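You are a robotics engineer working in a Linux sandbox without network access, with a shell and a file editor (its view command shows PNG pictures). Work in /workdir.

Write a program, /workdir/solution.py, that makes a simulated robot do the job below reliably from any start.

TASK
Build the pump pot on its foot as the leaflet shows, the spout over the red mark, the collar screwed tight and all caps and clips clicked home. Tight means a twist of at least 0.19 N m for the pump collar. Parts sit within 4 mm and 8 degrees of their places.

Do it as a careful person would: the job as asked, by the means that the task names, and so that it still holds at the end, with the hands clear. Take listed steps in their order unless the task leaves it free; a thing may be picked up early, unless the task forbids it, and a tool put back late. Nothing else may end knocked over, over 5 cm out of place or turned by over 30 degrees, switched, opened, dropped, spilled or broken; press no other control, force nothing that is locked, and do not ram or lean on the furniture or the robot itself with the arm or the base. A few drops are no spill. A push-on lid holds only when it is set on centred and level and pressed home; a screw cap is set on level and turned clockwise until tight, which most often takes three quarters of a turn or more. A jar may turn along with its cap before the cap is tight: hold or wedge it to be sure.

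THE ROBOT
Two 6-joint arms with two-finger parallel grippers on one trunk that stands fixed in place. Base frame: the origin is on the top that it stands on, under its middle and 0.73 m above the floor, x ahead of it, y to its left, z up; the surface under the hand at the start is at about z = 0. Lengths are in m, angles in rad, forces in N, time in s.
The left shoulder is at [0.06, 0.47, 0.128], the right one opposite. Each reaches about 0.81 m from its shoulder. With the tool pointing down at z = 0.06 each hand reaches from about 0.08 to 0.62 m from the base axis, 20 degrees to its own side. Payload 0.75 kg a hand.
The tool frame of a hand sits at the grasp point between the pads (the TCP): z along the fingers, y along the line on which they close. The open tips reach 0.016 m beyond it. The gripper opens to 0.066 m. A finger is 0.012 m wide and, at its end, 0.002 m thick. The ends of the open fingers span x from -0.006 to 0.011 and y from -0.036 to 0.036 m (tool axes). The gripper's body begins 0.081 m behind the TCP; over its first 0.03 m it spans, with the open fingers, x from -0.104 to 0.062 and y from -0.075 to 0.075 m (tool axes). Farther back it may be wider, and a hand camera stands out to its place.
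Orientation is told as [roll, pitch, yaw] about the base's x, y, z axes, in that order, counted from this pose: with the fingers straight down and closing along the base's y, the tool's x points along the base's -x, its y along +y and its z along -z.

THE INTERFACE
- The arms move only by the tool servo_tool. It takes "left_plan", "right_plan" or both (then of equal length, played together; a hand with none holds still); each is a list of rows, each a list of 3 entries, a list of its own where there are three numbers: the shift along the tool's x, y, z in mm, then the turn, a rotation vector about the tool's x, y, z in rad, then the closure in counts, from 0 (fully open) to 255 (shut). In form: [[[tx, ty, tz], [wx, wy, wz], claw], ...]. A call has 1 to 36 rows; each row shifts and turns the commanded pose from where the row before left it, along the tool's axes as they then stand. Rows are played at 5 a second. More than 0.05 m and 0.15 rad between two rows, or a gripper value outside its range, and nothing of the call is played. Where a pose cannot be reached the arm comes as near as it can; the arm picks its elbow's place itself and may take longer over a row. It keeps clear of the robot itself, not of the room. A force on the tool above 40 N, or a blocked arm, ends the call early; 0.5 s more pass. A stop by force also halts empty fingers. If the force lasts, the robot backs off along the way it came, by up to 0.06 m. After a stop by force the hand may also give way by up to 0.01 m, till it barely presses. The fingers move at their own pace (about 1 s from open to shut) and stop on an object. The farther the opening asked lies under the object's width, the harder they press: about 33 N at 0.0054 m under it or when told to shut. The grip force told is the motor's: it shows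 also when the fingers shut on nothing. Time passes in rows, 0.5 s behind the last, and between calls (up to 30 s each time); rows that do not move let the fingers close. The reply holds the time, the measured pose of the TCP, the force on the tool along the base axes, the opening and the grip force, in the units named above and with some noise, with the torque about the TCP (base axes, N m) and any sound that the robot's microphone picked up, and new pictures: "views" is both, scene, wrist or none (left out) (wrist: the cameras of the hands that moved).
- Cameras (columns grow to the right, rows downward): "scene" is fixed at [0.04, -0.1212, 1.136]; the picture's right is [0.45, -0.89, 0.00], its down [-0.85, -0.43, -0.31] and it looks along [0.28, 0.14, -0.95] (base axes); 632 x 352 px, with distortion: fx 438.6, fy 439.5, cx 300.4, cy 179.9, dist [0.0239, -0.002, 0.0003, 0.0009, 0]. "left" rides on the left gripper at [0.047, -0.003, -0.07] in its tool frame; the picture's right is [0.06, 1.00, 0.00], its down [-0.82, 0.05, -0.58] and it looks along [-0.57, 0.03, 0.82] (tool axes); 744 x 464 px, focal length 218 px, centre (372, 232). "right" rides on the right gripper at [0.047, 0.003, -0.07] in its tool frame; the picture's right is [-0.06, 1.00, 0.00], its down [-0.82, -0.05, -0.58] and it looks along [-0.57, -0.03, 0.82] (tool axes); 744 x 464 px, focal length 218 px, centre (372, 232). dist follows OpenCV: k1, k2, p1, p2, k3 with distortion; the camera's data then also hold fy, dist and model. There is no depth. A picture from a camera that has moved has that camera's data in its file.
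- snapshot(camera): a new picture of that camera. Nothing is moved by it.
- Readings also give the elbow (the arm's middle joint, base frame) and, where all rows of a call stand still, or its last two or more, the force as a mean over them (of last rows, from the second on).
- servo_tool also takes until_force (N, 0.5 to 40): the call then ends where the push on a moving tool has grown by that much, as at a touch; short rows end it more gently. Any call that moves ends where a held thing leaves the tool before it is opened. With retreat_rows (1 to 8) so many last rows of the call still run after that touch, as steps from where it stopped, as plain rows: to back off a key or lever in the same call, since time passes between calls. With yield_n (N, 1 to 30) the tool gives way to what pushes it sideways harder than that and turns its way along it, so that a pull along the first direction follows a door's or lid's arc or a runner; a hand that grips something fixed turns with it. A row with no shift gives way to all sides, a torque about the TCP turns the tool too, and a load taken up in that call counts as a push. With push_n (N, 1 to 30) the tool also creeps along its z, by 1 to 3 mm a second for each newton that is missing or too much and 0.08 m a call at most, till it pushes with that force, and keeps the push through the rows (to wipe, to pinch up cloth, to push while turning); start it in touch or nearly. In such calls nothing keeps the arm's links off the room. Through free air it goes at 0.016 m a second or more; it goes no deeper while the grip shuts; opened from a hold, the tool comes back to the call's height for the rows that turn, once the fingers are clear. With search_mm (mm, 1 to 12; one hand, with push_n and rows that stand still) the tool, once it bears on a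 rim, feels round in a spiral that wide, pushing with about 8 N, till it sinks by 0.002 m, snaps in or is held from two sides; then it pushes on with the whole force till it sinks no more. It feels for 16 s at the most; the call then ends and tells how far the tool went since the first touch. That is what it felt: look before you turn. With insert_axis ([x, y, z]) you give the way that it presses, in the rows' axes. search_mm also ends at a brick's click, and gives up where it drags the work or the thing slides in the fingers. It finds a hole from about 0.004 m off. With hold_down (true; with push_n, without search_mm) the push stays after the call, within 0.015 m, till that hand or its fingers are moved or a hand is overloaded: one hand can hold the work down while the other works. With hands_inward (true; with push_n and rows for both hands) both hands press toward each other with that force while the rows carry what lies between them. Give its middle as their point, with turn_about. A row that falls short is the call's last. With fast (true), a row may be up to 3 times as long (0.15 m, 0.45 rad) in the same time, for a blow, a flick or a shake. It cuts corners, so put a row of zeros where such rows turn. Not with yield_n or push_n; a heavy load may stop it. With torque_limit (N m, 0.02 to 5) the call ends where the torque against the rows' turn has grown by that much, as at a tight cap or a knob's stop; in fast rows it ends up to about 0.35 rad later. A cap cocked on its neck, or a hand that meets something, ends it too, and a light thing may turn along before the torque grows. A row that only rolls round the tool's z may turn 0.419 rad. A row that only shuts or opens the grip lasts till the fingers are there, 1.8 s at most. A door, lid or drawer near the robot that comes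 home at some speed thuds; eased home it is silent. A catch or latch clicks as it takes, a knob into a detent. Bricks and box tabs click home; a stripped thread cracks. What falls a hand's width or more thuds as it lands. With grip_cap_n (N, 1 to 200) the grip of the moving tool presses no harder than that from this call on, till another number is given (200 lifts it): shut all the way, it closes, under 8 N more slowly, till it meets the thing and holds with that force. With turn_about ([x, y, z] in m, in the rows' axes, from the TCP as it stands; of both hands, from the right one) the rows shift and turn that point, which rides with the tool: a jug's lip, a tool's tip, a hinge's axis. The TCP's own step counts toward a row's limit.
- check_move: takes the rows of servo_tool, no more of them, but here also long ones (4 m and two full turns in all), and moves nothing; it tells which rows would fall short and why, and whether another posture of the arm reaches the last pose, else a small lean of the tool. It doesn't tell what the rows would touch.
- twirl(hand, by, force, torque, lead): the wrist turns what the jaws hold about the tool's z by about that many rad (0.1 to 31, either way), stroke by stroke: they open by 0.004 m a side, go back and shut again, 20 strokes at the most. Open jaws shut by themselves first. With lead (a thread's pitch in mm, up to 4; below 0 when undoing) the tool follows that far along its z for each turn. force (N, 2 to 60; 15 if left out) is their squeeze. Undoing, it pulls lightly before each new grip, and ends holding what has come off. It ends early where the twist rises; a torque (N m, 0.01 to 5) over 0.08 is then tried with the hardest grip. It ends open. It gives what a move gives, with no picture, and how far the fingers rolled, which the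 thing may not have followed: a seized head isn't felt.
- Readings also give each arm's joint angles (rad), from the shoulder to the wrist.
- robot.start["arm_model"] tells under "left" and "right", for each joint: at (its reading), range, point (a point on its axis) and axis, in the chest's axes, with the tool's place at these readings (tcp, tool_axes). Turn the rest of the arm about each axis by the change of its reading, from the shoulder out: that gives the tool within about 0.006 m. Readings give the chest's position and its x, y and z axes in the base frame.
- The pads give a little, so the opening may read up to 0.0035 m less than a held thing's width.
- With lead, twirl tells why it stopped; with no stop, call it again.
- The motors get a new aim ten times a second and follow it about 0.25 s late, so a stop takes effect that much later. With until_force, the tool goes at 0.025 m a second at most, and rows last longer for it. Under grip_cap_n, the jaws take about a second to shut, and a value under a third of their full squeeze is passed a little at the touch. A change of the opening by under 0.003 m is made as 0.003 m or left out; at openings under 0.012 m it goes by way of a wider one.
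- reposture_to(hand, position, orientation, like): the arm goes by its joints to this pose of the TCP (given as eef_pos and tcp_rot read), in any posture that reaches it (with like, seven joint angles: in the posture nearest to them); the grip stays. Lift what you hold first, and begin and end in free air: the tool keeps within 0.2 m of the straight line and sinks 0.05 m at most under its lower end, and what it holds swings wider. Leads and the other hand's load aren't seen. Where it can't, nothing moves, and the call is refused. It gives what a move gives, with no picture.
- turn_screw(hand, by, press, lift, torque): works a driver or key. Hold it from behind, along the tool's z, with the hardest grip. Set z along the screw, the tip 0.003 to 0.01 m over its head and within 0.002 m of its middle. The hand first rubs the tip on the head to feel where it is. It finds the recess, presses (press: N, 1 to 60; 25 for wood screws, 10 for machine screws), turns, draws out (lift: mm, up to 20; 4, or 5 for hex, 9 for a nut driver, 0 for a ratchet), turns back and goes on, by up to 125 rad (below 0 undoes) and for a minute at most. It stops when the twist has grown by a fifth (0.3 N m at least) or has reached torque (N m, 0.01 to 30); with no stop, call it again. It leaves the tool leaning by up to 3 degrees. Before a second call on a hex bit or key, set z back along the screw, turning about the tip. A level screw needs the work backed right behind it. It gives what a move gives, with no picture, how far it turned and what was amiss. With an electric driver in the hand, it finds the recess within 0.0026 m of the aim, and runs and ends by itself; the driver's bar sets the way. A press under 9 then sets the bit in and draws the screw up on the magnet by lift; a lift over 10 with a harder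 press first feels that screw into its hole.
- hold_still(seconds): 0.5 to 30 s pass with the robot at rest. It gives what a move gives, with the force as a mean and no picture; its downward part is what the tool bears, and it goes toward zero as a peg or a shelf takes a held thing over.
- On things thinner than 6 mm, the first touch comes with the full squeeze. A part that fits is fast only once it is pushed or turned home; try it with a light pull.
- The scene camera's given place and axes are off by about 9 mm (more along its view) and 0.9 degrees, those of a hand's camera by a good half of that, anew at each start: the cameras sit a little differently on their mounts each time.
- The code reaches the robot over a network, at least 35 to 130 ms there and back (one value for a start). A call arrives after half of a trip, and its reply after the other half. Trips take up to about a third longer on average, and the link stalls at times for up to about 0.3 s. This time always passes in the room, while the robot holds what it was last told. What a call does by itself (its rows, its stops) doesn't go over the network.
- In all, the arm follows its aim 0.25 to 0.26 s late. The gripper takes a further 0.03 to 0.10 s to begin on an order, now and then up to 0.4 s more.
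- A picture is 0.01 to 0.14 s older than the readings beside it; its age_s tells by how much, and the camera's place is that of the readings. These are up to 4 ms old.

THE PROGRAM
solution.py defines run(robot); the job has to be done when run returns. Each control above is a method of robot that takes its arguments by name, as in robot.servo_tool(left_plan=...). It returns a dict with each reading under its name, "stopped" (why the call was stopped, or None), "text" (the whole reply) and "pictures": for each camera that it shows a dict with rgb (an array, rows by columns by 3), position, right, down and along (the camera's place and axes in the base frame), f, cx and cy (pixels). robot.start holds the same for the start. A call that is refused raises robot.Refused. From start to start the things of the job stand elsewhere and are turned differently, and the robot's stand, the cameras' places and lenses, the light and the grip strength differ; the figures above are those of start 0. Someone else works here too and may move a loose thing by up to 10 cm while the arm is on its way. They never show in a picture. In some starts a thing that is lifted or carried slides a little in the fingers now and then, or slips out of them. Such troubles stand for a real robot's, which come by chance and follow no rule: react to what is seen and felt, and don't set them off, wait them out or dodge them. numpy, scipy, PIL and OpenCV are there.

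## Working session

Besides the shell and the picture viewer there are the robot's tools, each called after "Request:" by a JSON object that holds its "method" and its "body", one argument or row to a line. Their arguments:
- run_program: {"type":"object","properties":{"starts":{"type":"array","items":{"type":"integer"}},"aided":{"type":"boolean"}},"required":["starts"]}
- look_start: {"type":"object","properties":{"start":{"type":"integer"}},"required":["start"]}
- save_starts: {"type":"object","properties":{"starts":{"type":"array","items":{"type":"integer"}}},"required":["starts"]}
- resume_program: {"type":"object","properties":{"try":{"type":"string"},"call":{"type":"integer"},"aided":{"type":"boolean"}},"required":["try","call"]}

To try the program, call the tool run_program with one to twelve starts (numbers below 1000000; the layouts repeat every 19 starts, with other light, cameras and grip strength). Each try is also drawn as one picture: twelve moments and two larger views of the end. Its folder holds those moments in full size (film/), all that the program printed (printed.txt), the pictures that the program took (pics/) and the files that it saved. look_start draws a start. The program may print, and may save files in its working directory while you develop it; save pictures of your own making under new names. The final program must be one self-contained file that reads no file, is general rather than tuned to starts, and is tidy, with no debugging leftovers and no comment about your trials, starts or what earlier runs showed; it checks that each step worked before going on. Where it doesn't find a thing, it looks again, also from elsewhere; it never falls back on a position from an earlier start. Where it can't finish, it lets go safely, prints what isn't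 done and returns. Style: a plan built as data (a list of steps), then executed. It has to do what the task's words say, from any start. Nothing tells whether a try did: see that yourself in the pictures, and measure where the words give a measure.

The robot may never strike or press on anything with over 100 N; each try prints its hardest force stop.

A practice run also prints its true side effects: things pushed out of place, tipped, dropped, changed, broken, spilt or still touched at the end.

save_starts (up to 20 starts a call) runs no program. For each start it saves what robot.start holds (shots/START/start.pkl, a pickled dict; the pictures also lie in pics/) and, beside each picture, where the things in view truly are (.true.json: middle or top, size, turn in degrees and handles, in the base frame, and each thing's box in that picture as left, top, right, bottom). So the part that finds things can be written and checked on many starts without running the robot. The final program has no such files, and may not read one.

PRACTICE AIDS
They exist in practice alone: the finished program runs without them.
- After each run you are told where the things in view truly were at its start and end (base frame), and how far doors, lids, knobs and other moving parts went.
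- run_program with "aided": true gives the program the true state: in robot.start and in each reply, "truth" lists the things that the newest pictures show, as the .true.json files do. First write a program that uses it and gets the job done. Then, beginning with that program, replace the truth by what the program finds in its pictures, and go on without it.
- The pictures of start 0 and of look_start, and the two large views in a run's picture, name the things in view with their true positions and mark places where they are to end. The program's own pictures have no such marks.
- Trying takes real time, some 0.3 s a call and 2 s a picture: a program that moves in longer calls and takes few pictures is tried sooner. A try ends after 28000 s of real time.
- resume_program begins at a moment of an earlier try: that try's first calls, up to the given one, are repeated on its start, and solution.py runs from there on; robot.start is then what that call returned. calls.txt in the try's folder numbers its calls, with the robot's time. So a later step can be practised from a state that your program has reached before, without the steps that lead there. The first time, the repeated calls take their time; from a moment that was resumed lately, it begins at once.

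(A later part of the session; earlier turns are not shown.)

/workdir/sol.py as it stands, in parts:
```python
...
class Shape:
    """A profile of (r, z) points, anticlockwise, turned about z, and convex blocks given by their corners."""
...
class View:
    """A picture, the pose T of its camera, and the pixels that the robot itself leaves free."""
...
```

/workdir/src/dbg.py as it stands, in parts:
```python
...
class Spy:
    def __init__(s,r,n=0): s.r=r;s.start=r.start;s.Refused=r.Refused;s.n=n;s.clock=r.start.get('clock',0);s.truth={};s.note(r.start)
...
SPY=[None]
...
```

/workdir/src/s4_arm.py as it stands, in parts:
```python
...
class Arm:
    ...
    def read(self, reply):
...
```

```bash
cd /workdir; cat src/s5_plan.py src/s7_job.py src/dbg.py m1.py mk
```

```text
# ---------------------------------------------------------------- where things are, and ways between them

BACK_OFF = 0.055        # how far behind a grasp the hand comes in from and goes back to
MAST = Shape([(0, 0), (58, 0), (58, 900), (0, 900)])
ARM_BASE = Shape([(0, 0), (105, 0), (105, 22), (75, 22), (75, 85), (62, 185), (0, 185)])
NEIGHBOURS = Shape(blocks=[box(-400, 900, 730, 1200, 0, 450), box(-400, 900, -1200, -730, 0, 450)])
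SHELF = Shape(blocks=[prism([(0, 115), (0, 145), (-140, 385), (-300, 385), (-300, 115)], 215),
                      box(-215, 215, -300, -40, 0, 115), box(-900, 900, -300, -90, 0, 95),
                      box(-900, 900, -400, -220, 0, 900)])


@dataclass
class Hold:
    """A way to hold a part at one place."""
    arm: Arm
    grasp: np.ndarray       # the tool in the part's frame
    width: float
    cost: float


def opening_for(width, room=0.018):
    return min(width + room, FULL_OPEN)


class Scene:
    def __init__(self, arms):
        self.arms = arms
        self.at = {}        # the pose of each thing that is known and in no hand
        self.held = {}      # arm: (name of the part, the tool in the part's frame)
        self.shelf = shift(0.46, 0.05) @ turn(Z, np.pi / 2)

    def other(self, arm):
        return self.arms[arm is self.arms[0]]

    def things(self, but=()):
        return [(PARTS[name].shape, T) for name, T in self.at.items() if name not in but]

    def fixtures(self):
        bases = [(ARM_BASE, shift(*(arm.shoulder + arm.errors[8:11])[:2])) for arm in self.arms]
        return bases + [(MAST, shift()), (NEIGHBOURS, shift()), (SHELF, self.shelf)]

    def load(self, arm):
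        """Balls in the tool's frame for the hand as it is, with what it holds."""
        balls = hand_balls(arm.width)
        if arm in self.held:
            name, grasp = self.held[arm]
            points = apply(inv(grasp), PARTS[name].shape.points)
            balls = np.vstack([balls, np.c_[points, np.zeros(len(points))]])
        return balls

    def clearance(self, arm, q, in_hand, things=None, mind_other=True, most=0.03):
        """The gap between an arm and all else for each row of joint angles, as far as it is under most."""
        middles, radii = arm.balls(q, in_hand)
        gaps = np.minimum(middles[..., 2] - radii, most)
        gaps[:, :4] = most
        corner0, corner1 = middles.min((0, 1)), middles.max((0, 1))
        for shape, T in self.fixtures() + (self.things() if things is None else things):
            middle = apply(T, shape.middle)
            if norm(middle - np.clip(middle, corner0, corner1)) < shape.radius + most + 0.06:
                local = apply(inv(T), middles)
                near = np.maximum(shape.low - local, local - shape.high).max(-1) < radii + most
                near[:, :4] &= shape is not ARM_BASE
                gaps[near] = np.minimum(gaps[near], shape.distance(local[near]) - radii[np.nonzero(near)[1]])
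        own = norm(middles[:, 10:, None] - middles[:, None, :3]).min(-1) - radii[10:] - 0.04
        gaps[:, 10:] = np.minimum(gaps[:, 10:], own)
        if mind_other:
            other = self.other(arm)
            centres, sizes = other.balls(other.q, self.load(other))
            near = norm(centres - np.clip(centres, corner0, corner1)) < sizes + most + 0.06
            for centre, size in zip(centres[near], sizes[near]):
                gaps = np.minimum(gaps, norm(middles - centre) - radii - size)
        return gaps.min(1)

    def route(self, arm, goal, margin=0.02):
        """Waypoints from where the arm is to the goal that keep clear of everything."""
        in_hand = self.load(arm)
        ends = np.array([arm.q, goal])
        end_gaps = self.clearance(arm, ends, in_hand)
        end_tools = arm.tool(ends)

        def is_clear(waypoints):
            legs = zip([arm.q] + waypoints, waypoints)
            path = np.vstack([np.linspace(a, b, int(abs(a - b) @ [3, 3, 2, 1, 1, 1] / 0.15) + 2) for a, b in legs])
            away = norm(arm.tool(path)[:, None, :3, 3] - end_tools[:, :3, 3])
            needed = np.minimum((end_gaps - 0.002 + 0.15 * away).min(1), margin)
            return all((self.clearance(arm, path[k::3], in_hand) > needed[k::3]).all()
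                       for k in range(min(3, len(path))))

        if is_clear([goal]):
            return [goal]
        for attempt in range(250):
            wild = min(attempt / 50, 1.0)
            vias = []
            for q, T in zip(ends, end_tools):
                inward = unit((arm.shoulder - T[:3, 3]) * [1, 1, 0])
                move = (UP * RANDOM.uniform(0, 0.1 + 0.2 * wild) + inward * RANDOM.uniform(0, 0.15 * wild)
                        + RANDOM.normal(0, 0.05 * wild, 3) * [1, 1, 0])
                via = arm.joints(shift(*move) @ T, q)
                vias += [] if np.isnan(via).any() else [via]
            if attempt > 15 and attempt % 2:
                between = np.mean(vias if len(vias) == 2 else ends, axis=0)
                share = RANDOM.uniform(0.2, 1)
                vias.insert(1, between + share * (arm.home - between) * [RANDOM.uniform(), 1, 1, 1, 1, 0])
            if is_clear(vias + [goal]):
                return vias + [goal]
        raise Trouble(f"the {arm.side} arm has no free way")

    def rate(self, arm, tools, width, rise, things, mind_other=False):
        """The cost of each tool pose, with the ways from it back along the fingers and straight up."""
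        flat = tools.reshape(-1, 4, 4)
        q = arm.joints(flat)
        stations = [flat @ shift(z=-BACK_OFF), shift(z=rise) @ flat, flat @ shift(z=-0.02), shift(z=rise / 2) @ flat]
        qs = np.array([q] + [arm.joints(T, np.nan_to_num(q)) for T in stations])
        strain = (3 * np.exp(-(qs[..., 4] / 0.3) ** 2) + 2 * np.exp((JOINT_LOW[2] - qs[..., 2]) / 0.25)).max(0)
        cost = strain + 0.15 * q[:, 3] ** 2 + 0.04 * q[:, 5] ** 2 + 5 * np.maximum(abs(qs - q).max((0, 2)) - 0.6, 0)
        cost, gap = np.nan_to_num(cost, nan=np.inf), np.full(len(q), np.inf)
        for station in qs:
            live = np.isfinite(cost) & (gap > 0)
            if live.any():
                gap[live] = np.minimum(gap[live], self.clearance(arm, station[live], hand_balls(width), things,
                                                                 mind_other, 0.012))
        return np.where(gap > 0, cost + 0.004 / (abs(gap) + 0.002), np.inf).reshape(tools.shape[:-2])

    def rate_grasps(self, arm, name, T, rise, room):
        """The cost of each grasp of a part at T, with the fingers that much wider than the part."""
        part = PARTS[name]
        costs = np.empty(part.grasps.shape[:2])
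        things = self.things([name]) + [(part.shape, T)]
        for width in np.unique(part.widths):
            kinds = part.widths == width
            costs[kinds] = self.rate(arm, T @ part.grasps[kinds], opening_for(width, room), rise, things)
        return costs + 0.6 * part.pitches[:, None] ** 2

    def best_hold(self, name, arm, taking, setting):
        """The cheapest grasp that does at both ends, by their costs."""
        part = PARTS[name]
        total = taking + (setting if part.keyed else setting.min(1, keepdims=True))
        kind, spin = np.unravel_index(total.argmin(), total.shape)
        return Hold(arm, part.grasps[kind, spin], part.widths[kind], total[kind, spin])

    def free_spots(self, name, count):
        """Places where the part can be stood on the table, with room round it, that both arms reach."""
        shape = PARTS[name].shape
        spots = np.c_[RANDOM.uniform((0.12, -0.3), (0.42, 0.3), (600, 2)), np.full(600, 0.006)]
        room = np.min([other.distance(apply(inv(T), spots + UP * z)) for z in (0, 0.05)
                       for other, T in self.fixtures() + self.things([name])], axis=0)
        room -= norm(shape.points[:, :2]).max()
        chosen = []
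        for k in np.argsort(0.06 * abs(spots[:, 1]) - np.minimum(room, 0.05)):
            if len(chosen) < count and room[k] > 0.008 and all(norm(spots[k] - spot) > 0.05 for spot in chosen):
                chosen.append(spots[k])
        turns = np.arange(6) * np.pi / 3 if PARTS[name].spins == 1 else [0.0]
        return [shift(*spot[:2]) @ turn(Z, angle + RANDOM.uniform(0, 1)) for spot in chosen for angle in turns]

    def next_move(self, name, goal, rise):
        """How to take a part, and where to set it down on the way if no one grasp brings it to its goal."""
        taking = {arm: self.rate_grasps(arm, name, self.at[name], 0.04, 0.018) for arm in self.arms}
        setting = {arm: self.rate_grasps(arm, name, goal, rise, 0.008) for arm in self.arms}
        hold = min((self.best_hold(name, arm, taking[arm], setting[arm]) for arm in self.arms), key=lambda h: h.cost)
        best, stop = hold.cost, None
        for spot in self.free_spots(name, 5) if best > 4.5 else []:
            there = {arm: self.rate_grasps(arm, name, spot, 0.04, 0.018) for arm in self.arms}
            first = min((self.best_hold(name, arm, taking[arm], there[arm]) for arm in self.arms), key=lambda h: h.cost)
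            onward = min(self.best_hold(name, arm, there[arm], setting[arm]).cost for arm in self.arms)
            if 0.5 * first.cost + min(onward, 50) + 1 < best:
                best, hold, stop = 0.5 * first.cost + min(onward, 50) + 1, first, spot
        if not np.isfinite(best):
            raise Trouble(f"no hand can take the {name}")
        return hold, stop


# ---------------------------------------------------------------- the job

@dataclass
class Step:
    part: str
    height: float           # of its underside in the finished pot, in mm
    entry: float            # how far above that it first meets the pot
    let_go: float = 0.0     # how far above that the fingers have to let it go
    press: float = 0.0      # the force that clicks it home
    offset: float = 0.0     # from the axis toward the red mark


PLAN = [
    Step("ball ring", 8, 8),
    Step("bottom pan", 16, 16),
    Step("pivot cap", 19, 13, press=25),
    Step("liner seat", 19, 16),
    Step("glass liner", 39.5, 8),
    Step("steel jacket", 19, 155),
    Step("trim band", 44, 105, let_go=98),
    Step("neck seal", 152, 21),
    Step("shoulder", 138, 36, press=20),
    Step("riser tube", 55, 166, let_go=36),
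    Step("spout", 160.5, 10, press=25, offset=57),
    Step("bellows", 188, 33, let_go=16),
    Step("spring", 188, 33, let_go=11),
    Step("push plate", 216, 8),
    Step("collar", 202, 43, let_go=8),
    Step("press cap", 234, 10, press=25),
    Step("handle", 160.5, 13, press=25),
]

ON_TABLE = np.array([0.01, 0.01, 0.08, 0.004, 0.004, 0.0007])
IN_HAND = np.array([0.05, 0.08, 0.03, 0.0015, 0.0007, 0.002])


class Job:
    def __init__(self, robot):
        self.robot = robot
        self.arms = [Arm(robot, side) for side in ("left", "right")]
        self.scene = Scene(self.arms)
        for arm in self.arms:
            arm.mount = inv(arm.links(arm.q)[2]) @ View(robot.start["pictures"][arm.side]).told

    # ---- looking

    def look(self, arm):
        view = View(arm.play([arm.aim], views="wrist")["pictures"][arm.side])
        view.q, view.tool = arm.q, arm.tool()
        view.T = view.tool @ arm.lens()
        view.own = [(fingertips(arm.width + 0.001), view.tool)]
        for corners in finger_backs(arm.width).blocks:
            view.mask(apply(view.tool, corners))
        other = self.scene.other(arm)
        for middle, radius in zip(*other.balls(other.q, hand_balls(other.width))):
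            view.mask(middle + SPHERE * radius)
        return view

    def go(self, arm, T):
        q = arm.joints(T)
        if np.isnan(q).any():
            raise Trouble(f"the {arm.side} arm cannot reach that far")
        arm.travel(self.scene.route(arm, q), 0.7 if arm in self.scene.held else 1.0)

    def park(self, arm):
        if abs(arm.q - arm.home)[:3].max() > 0.1:
            arm.travel(self.scene.route(arm, arm.home))

    def locate(self, name, views, spread=ON_TABLE):
        found = fit(PARTS[name].shape, self.scene.at[name], views, spread, others=self.scene.things([name]))
        if found.match > 0.25:
            self.scene.at[name] = found.T
        return found

    def measure_hold(self, arm, view, spread=IN_HAND):
        name, grasp = self.scene.held[arm]
        found = fit(PARTS[name].shape, view.tool @ inv(grasp), [view], spread, view.tool @ shift(*PAD),
                    self.scene.things())
        if found.match > 0.25:
            self.scene.held[arm] = name, inv(found.T) @ view.tool
        return found

    # ---- handling

    def take(self, name, hold):
        arm, scene, part = hold.arm, self.scene, PARTS[name]
        self.park(scene.other(arm))
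        arm.jaws(opening_for(hold.width))
        T = scene.at[name] @ hold.grasp
        self.go(arm, T @ shift(z=-BACK_OFF))
        before = scene.at[name]
        found = self.locate(name, [self.look(arm)])
        if not part.keyed and part.spins > 2:
            scene.at[name] = scene.at[name] @ turn(Z, -yaw_of(inv(before) @ scene.at[name]))
        T = scene.at[name] @ hold.grasp
        arm.glide(T @ shift(z=-0.022))
        arm.settle(T @ shift(z=-0.022), within=0.0015)
        arm.glide(T @ shift(z=-0.004), 0.25)
        arm.nudge(T @ shift(z=-0.002))
        arm.settle(T, within=0.0008)
        arm.jaws(0, part.squeeze)
        scene.held[arm] = name, inv(scene.at.pop(name)) @ arm.tool()
        arm.glide(shift(z=0.04) @ T, 0.25)
        self.measure_hold(arm, self.look(arm))

    def aim_at(self, arm, goal, rise):
        """The tool pose that puts the held part at the goal, turned about its axis as suits the arm best."""
        name, grasp = self.scene.held[arm]
        part = PARTS[name]
        spins = np.arange(1 if part.keyed else part.spins) * 2 * np.pi / part.spins
        goals = goal @ turn(Z, spins)
        costs = self.scene.rate(arm, goals @ grasp, opening_for(arm.width, 0.006), rise, self.scene.things())
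        if not np.isfinite(costs.min()):
            raise Trouble(f"the hand has no room to set the {name} down")
        return goals[costs.argmin()]

    def lower(self, arm, T, point, force, until=0.0, step=0.003):
        """Goes straight down toward the tool pose T, pressing harder, up to the force, wherever it is held up."""
        def height():
            return (apply(arm.tool(), point) - apply(T, point))[2]

        push, lead = 0.0, arm.aim - arm.q
        while height() > until + 0.0005 and push <= force:
            before = height()
            wanted = arm.reach(shift(z=max(before - step, until - 0.001)) @ T)
            lead = np.where(abs(wanted - arm.q) > NEAR_ENOUGH, np.where(wanted > arm.q, arm.lag[1], arm.lag[0]), lead)
            arm.play([wanted + lead + arm.give(apply(arm.tool(), point), [0, 0, 0, 0, 0, -push])])
            gained = before - height()
            push = push + 3 if gained < 0.0006 else max(push - 800 * gained, 0)
        return height()

    def set_down(self, arm, goal, entry, let_go=0.0, press=0.0):
        scene = self.scene
        name = scene.held[arm][0]
        goal = self.aim_at(arm, shift(z=let_go) @ goal, entry - let_go + 0.015)
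        entry -= let_go
        self.go(arm, shift(z=entry + 0.015) @ goal @ scene.held[arm][1])
        self.measure_hold(arm, self.look(arm), IN_HAND / 2)
        T, point = goal @ scene.held[arm][1], inv(scene.held[arm][1])[:3, 3]
        arm.glide(shift(z=entry + 0.008) @ T, 0.25)
        arm.settle(shift(z=entry + 0.004) @ T, point)
        left = self.lower(arm, T, point, max(press, 6), 0.0 if let_go else -0.01)
        arm.nudge(arm.tool())
        arm.jaws(opening_for(arm.width, 0.008))
        scene.at[name] = shift(z=-let_go) @ goal
        del scene.held[arm]
        arm.glide(arm.tool() @ shift(z=-BACK_OFF), 0.3)
        return self.locate(name, [self.look(arm)], [0.04, 0.04, 0.04, 0.002, 0.002, 0.003])

    def place_of(self, step):
        return self.scene.at["foot"] @ shift(0, -step.offset / 1000, step.height / 1000)

    def fit_part(self, step):
        goal, entry, let_go = self.place_of(step), step.entry / 1000, step.let_go / 1000
        while True:
            hold, stop = self.scene.next_move(step.part, shift(z=let_go) @ goal, entry - let_go + 0.015)
            self.take(step.part, hold)
            if stop is None:
                return self.set_down(hold.arm, goal, entry, let_go, step.press)
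            self.set_down(hold.arm, stop, 0.004, 0.0)


# ======== development harness
import pickle, os, time, sys
np.set_printoptions(precision=1,suppress=True,linewidth=200)
NAMES={'turntable foot':'foot','wide glass liner':'glass liner','pump bellows':'bellows','pump spring':'spring','pot shoulder':'shoulder','pouring spout':'spout','pump collar':'collar'}
class Spy:
    def __init__(s,r,n=0): s.r=r;s.start=r.start;s.Refused=r.Refused;s.n=n;s.clock=r.start.get('clock',0);s.truth={};s.note(r.start)
    def note(s,d):
        for t in d.get('truth') or []: s.truth[NAMES.get(t['name'],t['name'])]=t
    def __getattr__(s,k):
        def f(**kw):
            d=getattr(s.r,k)(**kw);s.n+=1;s.clock=d.get('clock',s.clock);s.note(d)
            for l in d['text'].split('\n'):
                if not l.startswith(('left_','right_','chest','clock','left joints','right joints','taken','stops so')) and l.strip(): log('  >>',l[:200])
            return d
        return f
SPY=[None]
def log(*a): print('[%d %.0f]'%(SPY[0].n,SPY[0].clock) if SPY[0] else '',*a,flush=True)
def dmm(T): x=untwist(T);return '%s° %smm'%(np.degrees(x[:3]),x[3:]*1e3)
def nameof(shape): return next((n for n,p in PARTS.items() if p.shape is shape),'?')
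def overlay(v,shape,Ts,others=(),n=300,half=None):
    P=apply(Ts[-1],shape.middle);a=P-v.T[:3,3];D=norm(a);a=a/D;r=unit(np.cross(v.T[:3,1],a));d=np.cross(a,r);half=half or min(shape.radius*1.25+.008,D*1.3)
    uu,vv=np.meshgrid(*[np.linspace(-half,half,n)]*2);m=v.project(P+uu[...,None]*r+vv[...,None]*d).astype('f')
    im=np.ascontiguousarray((255*(cv2.remap(v.rgb,m[...,0],m[...,1],cv2.INTER_CUBIC)[...,::-1]/255.)**.65).astype('uint8'))
    for T,c in zip(Ts[::-1],((0,255,0),(255,0,255))):
        Xp=v.outline(shape,T,others,max(3,half/D*v.f/14))[0]-v.T[:3,3]
        for w in (np.c_[Xp@r,Xp@d]/(Xp@a)[:,None]*D/half+1)/2*(n-1): cv2.circle(im,tuple((np.clip(w,-99,999)*16).astype(int).tolist()),13,c,-1,cv2.LINE_AA,4)
    return im
_fit=fit;FITS=[0];QUIET=[False]
def fit(shape,T,views,spread,frame=None,others=(),**kw):
    r=_fit(shape,T,views,spread,frame,others,**kw)
    if QUIET[0] or not SPY[0]: return r
    n=nameof(shape);t=SPY[0].truth.get(n);FITS[0]+=1;tag='%04d_%d_%s'%(SPY[0].n,FITS[0],n.replace(' ',''))
    F=pose(position=apply(T,shape.middle)) if frame is None else frame
    log('fit',n,'m%.2f n%d'%(r.match,r.count),'moved',dmm(inv(F)@r.T@inv(T)@F),'mid',apply(r.T,shape.middle)*1e3,'tilt %.1f'%np.degrees(tilt_of(r.T)),*(['true',np.array(t['centre'])*1e3,t['tilt'],t['yaw']] if t else []))
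    os.makedirs('fits',exist_ok=True)
    for k,v in enumerate(views[:3]):
        im=overlay(v,shape,[r.T],others);cv2.putText(im,tag+' %.2f'%r.match,(2,12),0,.42,(0,0,255));cv2.imwrite('fits/%s_%d.jpg'%(tag,k),im)
    if SAVEFITS: pickle.dump((n,T,views,spread,frame,[(nameof(s),a) for s,a in others],r.T,t),open('fits/%s.pkl'%tag,'wb'))
    return r
SAVEFITS=True
def trace(cls,name,show=lambda *a,**k:''):
    f=getattr(cls,name)
    def g(*a,**k):
        r=f(*a,**k);log(name,show(r,*a,**k));return r
    setattr(cls,name,g)
trace(Scene,'next_move',lambda r,s,n,*a,**k:'%s %s w%.0f cost %.1f pitch %.0f stop %s'%(n,r[0].arm.side,r[0].width*1e3,r[0].cost,np.degrees(np.pi-tilt_of(r[0].grasp)),None if r[1] is None else r[1][:2,3]*1e3))
trace(Arm,'jaws',lambda r,s,*a,**k:'%s %.1f'%(s.side,s.width*1e3))
trace(Arm,'settle',lambda r,s,T,point=PAD,**k:str((apply(s.tool(),point)-apply(T,point))*1e3)+' %.1f°'%np.degrees(norm(untwist(inv(T)@s.tool())[:3])))
_play=Arm.play;WATCH=[None]
def play(s,aims,**k):
    r=_play(s,aims,**k)
    if WATCH[0]: T,p=WATCH[0];log('   at',(apply(s.tool(),p)-apply(T,p))*1e3,'%.1f°'%np.degrees(norm(untwist(inv(T)@s.tool())[:3])),'F',s.force,'w%.1f'%(s.width*1e3))
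    return r
Arm.play=play
_lower=Job.lower
def lower(s,arm,T,point,*a,**k):
    WATCH[0]=(T,point) if VERBOSE else None
    try: r=_lower(s,arm,T,point,*a,**k)
    finally: WATCH[0]=None
    log('lower',(apply(arm.tool(),point)-apply(T,point))*1e3,'F',arm.force);return r
Job.lower=lower;VERBOSE=True
def save(job,tag):
    S=dict(n=SPY[0].n,at=job.scene.at,shelf=job.scene.shelf,held={a.side:v for a,v in job.scene.held.items()},arms=[{k:v for k,v in a.__dict__.items() if k!='robot'} for a in job.arms],job={k:v for k,v in job.__dict__.items() if k not in('robot','arms','scene')})
    pickle.dump(S,open('ck_%s.pkl'%tag,'wb'));log('== checkpoint',tag)
def restore(robot,path):
    S=pickle.load(open(path,'rb'));SPY[0]=Spy(robot,S['n']);job=Job.__new__(Job);job.robot=SPY[0];job.arms=[]
    for d in S['arms']: a=Arm.__new__(Arm);a.__dict__.update(d);a.robot=SPY[0];job.arms.append(a)
    job.scene=Scene(job.arms);job.scene.at=S['at'];job.scene.shelf=S['shelf'];job.scene.held={a:S['held'][a.side] for a in job.arms if a.side in S['held']};job.__dict__.update(S['job']);return job
def start1(robot):
    SPY[0]=Spy(robot);job=Job(SPY[0]);D=np.radians
    for a,(off,base,cam) in zip(job.arms,START1):
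        a.errors=np.r_[D(off),D(base[:2]),np.array(base[2:])/1e3,D(cam[:3]),np.array(cam[3:])/1e3]
    at=job.scene.at
    for n,t in SPY[0].truth.items(): at[n]=shift(*t['centre'][:2])@turn(Z,D(t['yaw']))
    at['foot']=at['foot']@shift(0,.006);at['press cap']=shift(.517,-.411);at['riser stand']=shift(.5147,-.0881)
    at['handle holder']=shift(.4729,.0997)@turn(Z,D(103.9));at['handle']=at['handle holder']@shift(z=.007)
    at['riser tube']=shift(.4796,-.0891,.0159)@turn(Z,D(-110.1))@turn(Y,D(83.1))@shift(z=-.067)
    at['spout']=shift(.0611,-.0721,.0067)@turn(Z,D(178.7))@turn(Y,-np.pi/2)
    at['steel jacket']=shift(.409,.377,.054)@turn(Z,D(JY))@turn(Y,np.pi/2)@shift(z=-.065)
    job.scene.shelf=shift(.515,.05)@turn(Z,np.pi/2)
    return job
JY=37.3
START1=[([-0.678, 0.668, -0.021, 2.142, -0.486, 2.189], [-0.098, -0.656, -1.897, 1.747, -0.979], [0.234, -0.217, 0.936, -1.277, 3.38, 3.645]), ([0.9, -0.035, -0.512, -2.711, -1.296, -0.264], [-0.161, 0.362, -6.164, 1.787, -0.754], [0.012, -0.108, -0.073, 0.418, -5.305, -8.555])]
def run(robot):
    job=start1(robot)
    for a in job.arms: job.park(a)
    for k,step in enumerate(PLAN[:5]):
        save(job,k);t=time.process_time();job.fit_part(step);log('cpu',time.process_time()-t)
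    save(job,k+1)
#!/bin/bash
# ./mk main.py : development build
cd /workdir; cat src/s[0-9]*.py src/dbg.py $1 > solution.py; python -c "import ast;ast.parse(open('solution.py').read())"
```

```bash
cd /workdir; ./mk m1.py; ls runs
```

```text
002_start1
003_start1
004_start0
005_start0
006_start1
006_start3
006_start6
007_start1
008_start1
009_start1
010_start1
```

Request:
{"method": "run_program", "body": {
  "starts": [1],
  "aided": true
}}

```text
start 1: the program crashed; ended at 23 s after 6 calls; force stops 0; side effects: none; picture: runs/011_start1/film.png
truly, at the start (base frame, m): turntable foot middle [0.312, 0.067, 0.016], turned -81.0 degrees; ball ring middle [0.159, 0.042, 0.004], turned 76.0 degrees; bottom pan middle [0.146, 0.313, 0.014], turned 157.0 degrees; liner seat middle [0.18, 0.169, 0.012], turned -67.0 degrees; wide glass liner middle [0.363, 0.23, 0.067], turned 179.0 degrees; trim band middle [0.22, 0.516, 0.008], turned 157.0 degrees; neck seal middle [0.166, -0.097, 0.004], turned -69.0 degrees; riser tube middle [0.48, -0.088, 0.017], turned -19.0 degrees; pump bellows middle [0.413, -0.241, 0.014], turned 139.0 degrees; pump spring middle [0.368, -0.056, 0.014], turned 47.0 degrees; push plate middle [0.32, -0.232, 0.014], turned -126.0 degrees; pivot cap middle [0.287, 0.368, 0.008], turned -79.0 degrees; steel jacket middle [0.409, 0.377, 0.054], turned 125.0 degrees; pot shoulder middle [0.229, -0.375, 0.041], turned 137.0 degrees; pouring spout middle [0.07, -0.072, 0.007], turned 136.0 degrees; pump collar middle [0.253, -0.111, 0.011], turned -91.0 degrees
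truly, at the end (base frame, m): turntable foot middle [0.312, 0.067, 0.016], turned -81.0 degrees; ball ring middle [0.159, 0.042, 0.004], turned 76.0 degrees; bottom pan middle [0.146, 0.313, 0.014], turned 157.0 degrees; liner seat middle [0.18, 0.169, 0.012], turned -67.0 degrees; wide glass liner middle [0.363, 0.23, 0.067], turned 179.0 degrees; trim band middle [0.22, 0.516, 0.008], turned 157.0 degrees; neck seal middle [0.166, -0.097, 0.004], turned -69.0 degrees; riser tube middle [0.48, -0.088, 0.017], turned -19.0 degrees; pump bellows middle [0.413, -0.241, 0.014], turned 139.0 degrees; pump spring middle [0.368, -0.056, 0.014], turned 47.0 degrees; push plate middle [0.32, -0.232, 0.014], turned -126.0 degrees; pivot cap middle [0.287, 0.368, 0.008], turned -79.0 degrees; steel jacket middle [0.409, 0.377, 0.054], turned 125.0 degrees; pot shoulder middle [0.229, -0.375, 0.041], turned 137.0 degrees; pouring spout middle [0.07, -0.072, 0.007], turned 136.0 degrees; pump collar middle [0.253, -0.111, 0.011], turned -91.0 degrees
[2 11] == checkpoint 0
[2 11] next_move ball ring left w56 cost 1.4 pitch 0 stop None
[3 12] jaws left 65.9
[6 23] fit ball ring m0.82 n294 moved [-0.3 -0.1 -0. ]° [-0.1 -0.1 -0.2]mm mid [158.9  41.9   3.5] tilt 0.3 true [159.  42.   4.] 0 76.0
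Traceback (most recent call last):
  File "solution.py", line 1060, in run
    save(job,k);t=time.process_time();job.fit_part(step);log('cpu',time.process_time()-t)
                                      ~~~~~~~~~~~~^^^^^^
  File "solution.py", line 967, in fit_part
    self.take(step.part, hold)
    ~~~~~~~~~^^^^^^^^^^^^^^^^^
  File "solution.py", line 902, in take
    found = self.locate(name, [self.look(arm)])
  File "solution.py", line 880, in locate
    found = fit(PARTS[name].shape, self.scene.at[name], views, spread, others=self.scene.things([name]))
  File "solution.py", line 1010, in fit
    if SAVEFITS: pickle.dump((n,T,views,spread,frame,[(nameof(s),a) for s,a in others],r.T,t),open('fits/%s.pkl'%tag,'wb'))
                 ~~~~~~~~~~~^^^^^^^^^^^^^^^^^^^^^^^^^^^^^^^^^^^^^^^^^^^^^^^^^^^^^^^^^^^^^^^^^^^^^^^^^^^^^^^^^^^^^^^^^^^^^^^
_pickle.PicklingError: Can't pickle <class '<run_path>.View'>: import of module '<run_path>' failed
```

```bash
cd /workdir; python - <<'E'
s=open('src/dbg.py').read()
s=s.replace("pickle.dump((n,T,views,spread","pickle.dump((n,T,[vdict(v) for v in views],spread")
s=s.replace("_fit=fit;","def vdict(v): return {k:x for k,x in v.__dict__.items() if k!='own'}|{'own':[([b*1000 for b in sh.blocks],T) for sh,T in v.own]}\ndef unv(d):\n    v=View.__new__(View);v.__dict__.update(d);v.own=[(Shape(blocks=b),T) for b,T in d['own']];return v\n_fit=fit;")
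s=s.replace("if SPY[0] else '',*a,flush=True)","if SPY[0] else '',*a,flush=True,file=LOGF[0] or sys.stdout)")
s=s.replace("SPY=[None]\n","SPY=[None];LOGF=[None]\n")
s=s.replace("def __init__(s,r,n=0): s.r=r;","def __init__(s,r,n=0): LOGF[0]=open('log.txt','w');s.r=r;")
open('src/dbg.py','w').write(s)
E
./mk m1.py
```

```text
(no output)
```

Request:
{"method": "run_program", "body": {
  "starts": [1],
  "aided": true
}}

```text
start 1: the program ran to its end; ended at 226 s after 171 calls; force stops 0; side effects: none; picture: runs/012_start1/film.png
truly, at the start (base frame, m): turntable foot middle [0.312, 0.067, 0.016], turned -81.0 degrees; ball ring middle [0.159, 0.042, 0.004], turned 76.0 degrees; bottom pan middle [0.146, 0.313, 0.014], turned 157.0 degrees; liner seat middle [0.18, 0.169, 0.012], turned -67.0 degrees; wide glass liner middle [0.363, 0.23, 0.067], turned 179.0 degrees; trim band middle [0.22, 0.516, 0.008], turned 157.0 degrees; neck seal middle [0.166, -0.097, 0.004], turned -69.0 degrees; riser tube middle [0.48, -0.088, 0.017], turned -19.0 degrees; pump bellows middle [0.413, -0.241, 0.014], turned 139.0 degrees; pump spring middle [0.368, -0.056, 0.014], turned 47.0 degrees; push plate middle [0.32, -0.232, 0.014], turned -126.0 degrees; pivot cap middle [0.287, 0.368, 0.008], turned -79.0 degrees; steel jacket middle [0.409, 0.377, 0.054], turned 125.0 degrees; pot shoulder middle [0.229, -0.375, 0.041], turned 137.0 degrees; pouring spout middle [0.07, -0.072, 0.007], turned 136.0 degrees; pump collar middle [0.253, -0.111, 0.011], turned -91.0 degrees
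truly, at the end (base frame, m): turntable foot middle [0.312, 0.067, 0.016], turned -81.0 degrees; bottom pan middle [0.318, 0.068, 0.03], turned 158.0 degrees; wide glass liner middle [0.319, 0.068, 0.105], turned 159.0 degrees; trim band middle [0.22, 0.516, 0.008], turned 157.0 degrees; neck seal middle [0.166, -0.097, 0.004], turned -69.0 degrees; riser tube middle [0.48, -0.088, 0.017], turned -19.0 degrees; pump bellows middle [0.413, -0.241, 0.014], turned 139.0 degrees; pump spring middle [0.368, -0.056, 0.014], turned 47.0 degrees; push plate middle [0.32, -0.232, 0.014], turned -126.0 degrees; steel jacket middle [0.409, 0.377, 0.054], turned 125.0 degrees; pot shoulder middle [0.229, -0.375, 0.041], turned 137.0 degrees; pouring spout middle [0.07, -0.072, 0.007], turned 136.0 degrees; pump collar middle [0.253, -0.111, 0.011], turned -91.0 degrees; press cap middle [0.513, -0.413, 0.007], turned -100.0 degrees; carrying handle middle [0.472, 0.099, 0.072], turned -76.0 degrees; handle rest middle [0.472, 0.099, 0.018], turned -76.0 degrees
```

```bash
cd /workdir; cat runs/012_start1/log.txt | cut -c1-190
```

```text
[2 11] == checkpoint 0
[2 11] next_move ball ring left w56 cost 1.4 pitch 0 stop None
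[3 12] jaws left 65.9
[6 23] fit ball ring m0.82 n294 moved [-0.3 -0.   0. ]° [-0.1 -0.1 -0.2]mm mid [158.9  41.9   3.5] tilt 0.3 true [159.  42.   4.] 0 76.0
[7 25] settle [-1.   0.  -0.3] 0.6°
[13 30] settle [ 0.4 -0.7 -0.1] 0.2°
[14 32] jaws left 54.3
[16 35] fit ball ring m0.77 n409 moved [ 0.4 -1.2 -0. ]° [-0.  -0.4  0.3]mm mid [162.2  43.8  41.6] tilt 1.3 true [162.  44.  43.] 1 77.0
[18 40] fit ball ring m0.83 n408 moved [0.1 0.9 0. ]° [-0.  -0.  -0.4]mm mid [314.2  67.3  34.7] tilt 1.3 true [314.  67.  35.] 2 100.0
[22 43] settle [-0.4  0.  -1.2] 0.4°
[23 44]    at [ 1.6  0.1 10.2] 0.6° F [ 0.5 -0.9  1.9] w54.3
[24 45]    at [-0.2 -0.3  6.3] 0.4° F [ 1.1 -0.6  2.4] w54.3
[25 46]    at [ 1.  -0.8  5.3] 0.5° F [ 1.5 -0.1  1.3] w54.3
[26 46]    at [ 0.5 -0.2  3.5] 0.3° F [-1.  -1.   1.9] w54.3
[27 47]    at [0.8 0.6 0.2] 0.4° F [-0.4  0.2  7.5] w54.3
[28 48]    at [0.8 0.5 0.1] 0.2° F [-0.6  4.3  5.5] w54.3
[29 49]    at [ 1.1  0.3 -0.4] 0.3° F [ 1.8  0.5 16.4] w54.3
[30 50]    at [ 1.2  0.2 -0.4] 0.4° F [ 1.5  0.2 15.9] w54.3
[30 50] lower [ 1.2  0.2 -0.4] F [ 1.5  0.2 15.9]
[32 51] jaws left 61.9
[34 54] fit ball ring m0.81 n268 moved [ 0.3 -3.  -0. ]° [0.5 0.4 0.5]mm mid [318.4  68.4  12.2] tilt 3.0 true [319.  68.  12.] 0 99.0
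[34 54] cpu 0.6824942469999999
[34 54] == checkpoint 1
[34 54] next_move bottom pan left w3 cost 1.1 pitch 0 stop None
[35 56] jaws left 20.9
[37 60] fit bottom pan m0.68 n605 moved [ 0.1 -0.  -0. ]° [ 0.7 -0.2 -0.5]mm mid [146.7 312.8  13.1] tilt 0.1 true [146. 313.  14.] 0 157.0
[39 63] settle [-0.2 -0.6 -0.2] 0.5°
[42 67] settle [-0.6 -0.1  0.6] 0.3°
[43 68] jaws left 2.9
[45 72] fit bottom pan m0.67 n469 moved [-0.2  0.   1.1]° [ 0.9 -0.8 -0.1]mm mid [146.3 311.7  56.4] tilt 1.1 true [146. 312.  57.] 1 155.0
[47 77] fit bottom pan m0.71 n466 moved [-0.2 -0.   0.1]° [ 0.1 -0.  -0.2]mm mid [320.1  69.5  57.4] tilt 0.5 true [320.  70.  58.] 1 158.0
[55 84] settle [ 0.3  0.8 -0.8] 0.1°
[56 85]    at [-0.1  1.7 13.6] 0.4° F [ 1.1 -1.7  1.8] w2.9
[57 86]    at [0.1 1.  8. ] 0.4° F [ 1.7 -1.4  2.2] w2.9
[58 86]    at [-0.  1.  3.] 0.2° F [ 2.2 -1.3  1.5] w2.9
[59 87]    at [ 0.   0.4 -0.4] 0.3° F [1.1 0.2 5.8] w2.9
[60 88]    at [ 0.4  0.1 -1.2] 0.3° F [ 1.5  0.6 10.3] w2.9
[61 89]    at [ 0.6 -0.1 -1.4] 0.2° F [-1.1  2.9  8.4] w2.9
[62 89]    at [ 0.8 -0.4 -1.7] 0.2° F [-0.3  1.9 12. ] w2.9
[63 90]    at [ 1.5  0.3 -3.3] 0.2° F [-0.1  0.3 14.8] w3.4
[64 91]    at [ 2.   0.2 -3.6] 0.2° F [-1.1  2.6 14.7] w3.5
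[64 91] lower [ 2.   0.2 -3.6] F [-1.1  2.6 14.7]
[66 93] jaws left 11.8
[68 96] fit bottom pan m0.68 n545 moved [-0.   0.1 -0. ]° [ 0.4  0.2 -0.6]mm mid [318.4  68.1  29. ] tilt 0.1 true [318.  68.  30.] 0 158.0
[68 96] cpu 0.8959447599999999
[68 96] == checkpoint 2
[68 96] next_move pivot cap left w18 cost 1.4 pitch 15 stop None
[69 97] jaws left 35.6
[71 104] fit pivot cap m0.83 n94 moved [-0.3  0.2  0. ]° [-0.3  0.7 -0.7]mm mid [286.7 368.7   6.9] tilt 0.4 true [287. 368.   8.] 0 -79.0
[72 106] settle [-0.9 -0.  -0.3] 0.2°
[75 109] settle [-0.1 -0.3  0.5] 0.3°
[76 110] jaws left 16.8
[78 114] fit pivot cap m0.86 n117 moved [-0.2  0.9  0. ]° [ 0.4 -0.3 -0.1]mm mid [286.9 366.5  52. ] tilt 1.4 true [287. 366.  53.] 1 -79.0
[80 122] fit pivot cap m0.82 n118 moved [ 0.3  0.1 -0. ]° [0.5 0.  1.2]mm mid [317.5  69.1  51.4] tilt 0.5 true [317.  69.  52.] 1 -156.0
[88 128] settle [ 0.1 -0.1 -0.8] 0.4°
[89 129]    at [ 0.2 -0.2 13.3] 0.3° F [ 2.  -1.   1.4] w16.8
[90 130]    at [0.5 1.3 8.6] 0.4° F [-2.6  1.5  1.2] w16.8
[91 131]    at [-0.1  1.2  2.8] 0.8° F [-1.3  1.9  0.9] w16.8
[92 132]   >> heard: snap
[92 132]    at [0.3 0.4 1.5] 0.3° F [-2.3  2.4  9.1] w16.8
[93 132]    at [-0.1  0.5  1. ] 0.3° F [-4.4  5.8 13.2] w16.8
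[94 133]    at [0.2 0.3 0.9] 0.4° F [-4.1  5.5 19.3] w16.8
[95 134]    at [0.2 0.2 0.8] 0.4° F [-3.2  2.3 18.7] w16.8
[96 135]    at [0.3 0.2 0.9] 0.4° F [-6.3  9.2 16.1] w16.8
[97 136]    at [ 0.2 -0.1  0.5] 0.4° F [-8.  10.8 19.5] w16.8
[98 136]    at [ 1.  -0.1 -0.3] 0.4° F [-0.6  0.5 23.8] w16.9
[99 137]    at [ 1.  -0.2 -0.6] 0.4° F [-1.2 -0.8 23.7] w16.8
[100 138]    at [ 0.6 -0.6 -0.9] 0.4° F [ 2.8 -3.8 23.7] w16.8
[101 138]    at [ 0.5 -0.5 -1.1] 0.4° F [ 3.8 -4.7 24.2] w16.8
[102 139]    at [ 0.3  0.1 -3.2] 0.4° F [ 4.  -3.9 24.1] w17.1
[103 140]    at [ 0.2  0.2 -3.9] 0.1° F [ 4.6 -4.  24.1] w16.7
[104 141]    at [ 0.2  0.2 -4.2] 0.2° F [ 0.8 -0.6 32.1] w16.7
[105 142]    at [ 0.1  0.2 -4.3] 0.3° F [-0.2 -2.7 35.3] w16.7
[105 142] lower [ 0.1  0.2 -4.3] F [-0.2 -2.7 35.3]
[107 144] jaws left 22.8
[109 147] fit pivot cap m0.79 n100 moved [ 0.5  0.5 -0. ]° [0.2 0.7 1.5]mm mid [318.1  68.7  28.1] tilt 0.7 true [318.  68.  28.] 0 -156.0
[109 147] cpu 0.6133472310000001
[109 147] == checkpoint 3
[109 147] next_move liner seat left w58 cost 1.4 pitch 0 stop None
[110 148] jaws left 65.9
[112 152] fit liner seat m0.89 n203 moved [-0.4  0.1 -0. ]° [ 0.1 -0.1 -0.4]mm mid [180.1 168.9  10.7] tilt 0.4 true [180. 169.  12.] 0 -67.0
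[115 155] settle [0.8 0.4 0.9] 0.3°
[118 159] settle [ 0.5 -0.1  0. ] 0.3°
[119 160] jaws left 50.4
[121 163] fit liner seat m0.51 n250 moved [ 0.7 -6.6  0. ]° [-3.   0.3  5.6]mm mid [183.3 165.5  48.1] tilt 7.7 true [181. 169.  55.] 1 -68.0
[123 169] fit liner seat m0.53 n252 moved [-1.1  0.9 -0. ]° [-0.2 -0.1  0.3]mm mid [318.3  69.   57.6] tilt 1.9 true [318.  72.  65.] 8 -96.0
[129 174] settle [-0.3 -0.6 -0.4] 0.1°
[130 175]    at [-1.   1.  13.7] 0.3° F [ 1.1 -1.1  1.5] w50.4
[131 176]    at [-0.9  1.  11.6] 0.3° F [ 1.2 -2.2 13.8] w50.5
[132 176]    at [-0.8  0.9 11.5] 0.1° F [-2.5  1.6 12.5] w50.5
[133 177]    at [-0.5  0.7 11.5] 0.1° F [-7.3 10.4 10. ] w50.7
[134 178]    at [-0.3  1.4 10.7] 0.2° F [-0.3 -0.9 18.2] w50.8
[135 179]    at [-0.2  1.9 10.3] 0.3° F [-8.4 11.  12.1] w50.7
[135 179] lower [-0.2  1.9 10.3] F [-8.4 11.  12.1]
[137 180] jaws left 58.7
[139 184] fit liner seat m0.91 n137 moved [-1.2  1.1 -0. ]° [ 1.4 -0.4  0.5]mm mid [319.3  67.5  30.6] tilt 1.7 true [319.  68.  32.] 0 -102.0
[139 184] cpu 0.586022367
[139 184] == checkpoint 4
[139 184] next_move glass liner left w42 cost 1.2 pitch 15 stop None
[140 184] jaws left 58.7
[142 192] fit glass liner m0.68 n359 moved [-0.2 -0.   0. ]° [ 0.3  0.5 -0.6]mm mid [363.3 230.5  65.7] tilt 0.2 true [363. 230.  67.] 0 179.0
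[143 194] settle [-0.8  0.9 -0.2] 0.3°
[147 198] settle [ 0.3  0.1 -1.2] 0.1°
[148 200] jaws left 40.9
[150 203] fit glass liner m0.59 n449 moved [ 0.3 -0.1 -0. ]° [-0.1  0.6 -0.5]mm mid [362.4 231.2 109.5] tilt 1.0 true [362. 231. 110.] 1 178.0
[152 209] fit glass liner m0.64 n451 moved [-0.1  0.   0. ]° [ 0.  -0.  -0.2]mm mid [319.7  68.4 127.3] tilt 0.7 true [319.  68. 128.] 1 158.0
[160 215] settle [-0.1 -0.1  0.2] 0.3°
[161 216]    at [0.  0.8 6.8] 0.5° F [ 0.6 -0.8  0.3] w40.9
[162 217]    at [ 0.4 -1.   2.9] 0.1° F [ 4.2 -7.2 -0.4] w40.9
[163 218]    at [ 1.2 -1.   0.9] 0.3° F [ 4.4 -6.1 -0.5] w40.9
[164 219]    at [ 1.9 -1.6 -1.6] 0.7° F [ 0.  -1.1  9.6] w40.9
[165 220]    at [ 1.7 -1.5 -1.4] 0.6° F [-1.3  4.4  1.4] w40.9
[166 220]    at [ 1.3 -1.2 -1.4] 0.5° F [-0.6  3.2  4.1] w40.9
[167 221]    at [ 1.2 -1.2 -1.5] 0.5° F [ 2.4 -2.3 15.5] w40.9
[167 221] lower [ 1.2 -1.2 -1.5] F [ 2.4 -2.3 15.5]
[169 223] jaws left 47.7
[171 226] fit glass liner m0.71 n366 moved [-0.1  0.1  0. ]° [ 0.8 -0.1 -2.2]mm mid [318.8  67.8 103.6] tilt 0.2 true [319.  68. 105.] 0 159.0
[171 226] cpu 0.6434930400000001
[171 226] == checkpoint 5
```

View /workdir/runs/012_start1/film.png

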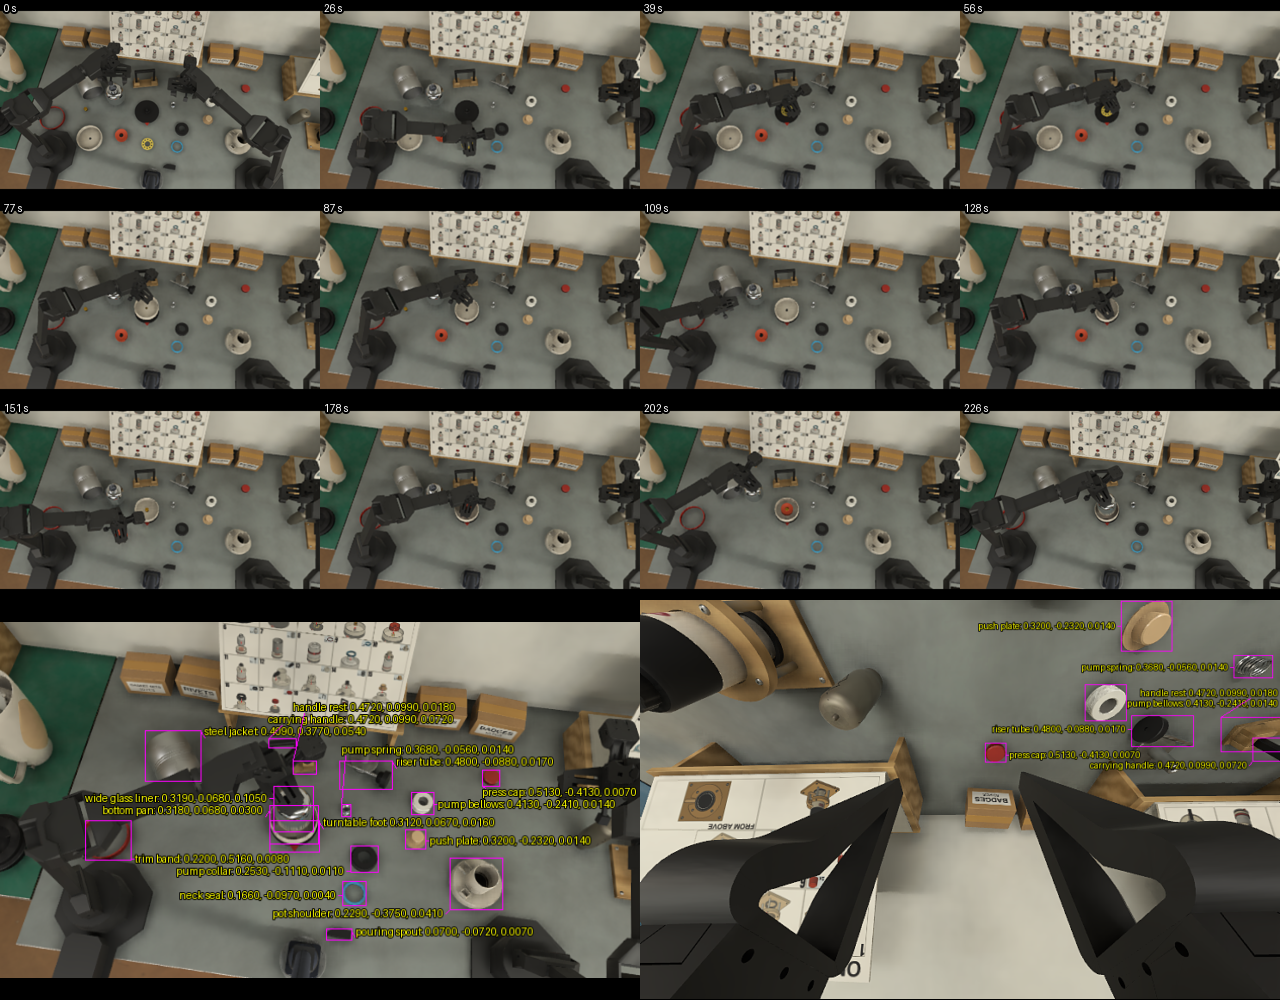

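```bash
cd /workdir; cat > sh.py <<'E'
import sys,glob,cv2,numpy as np
# sh.py RUN pattern... -> v/a.png
run=glob.glob('runs/%s*'%sys.argv[1])[0];fs=[]
for p in sys.argv[2:] or ['']: fs+=sorted(glob.glob(run+'/fits/*%s*.jpg'%p))
ims=[cv2.resize(cv2.imread(f),(300,300)) for f in fs[:30]];c=min(len(ims),5)
while len(ims)%c: ims.append(np.zeros_like(ims[0]))
cv2.imwrite('v/a.png',np.vstack([np.hstack(ims[i:i+c]) for i in range(0,len(ims),c)]));print(len(fs))
E
python sh.py 012
```

```text
20
```

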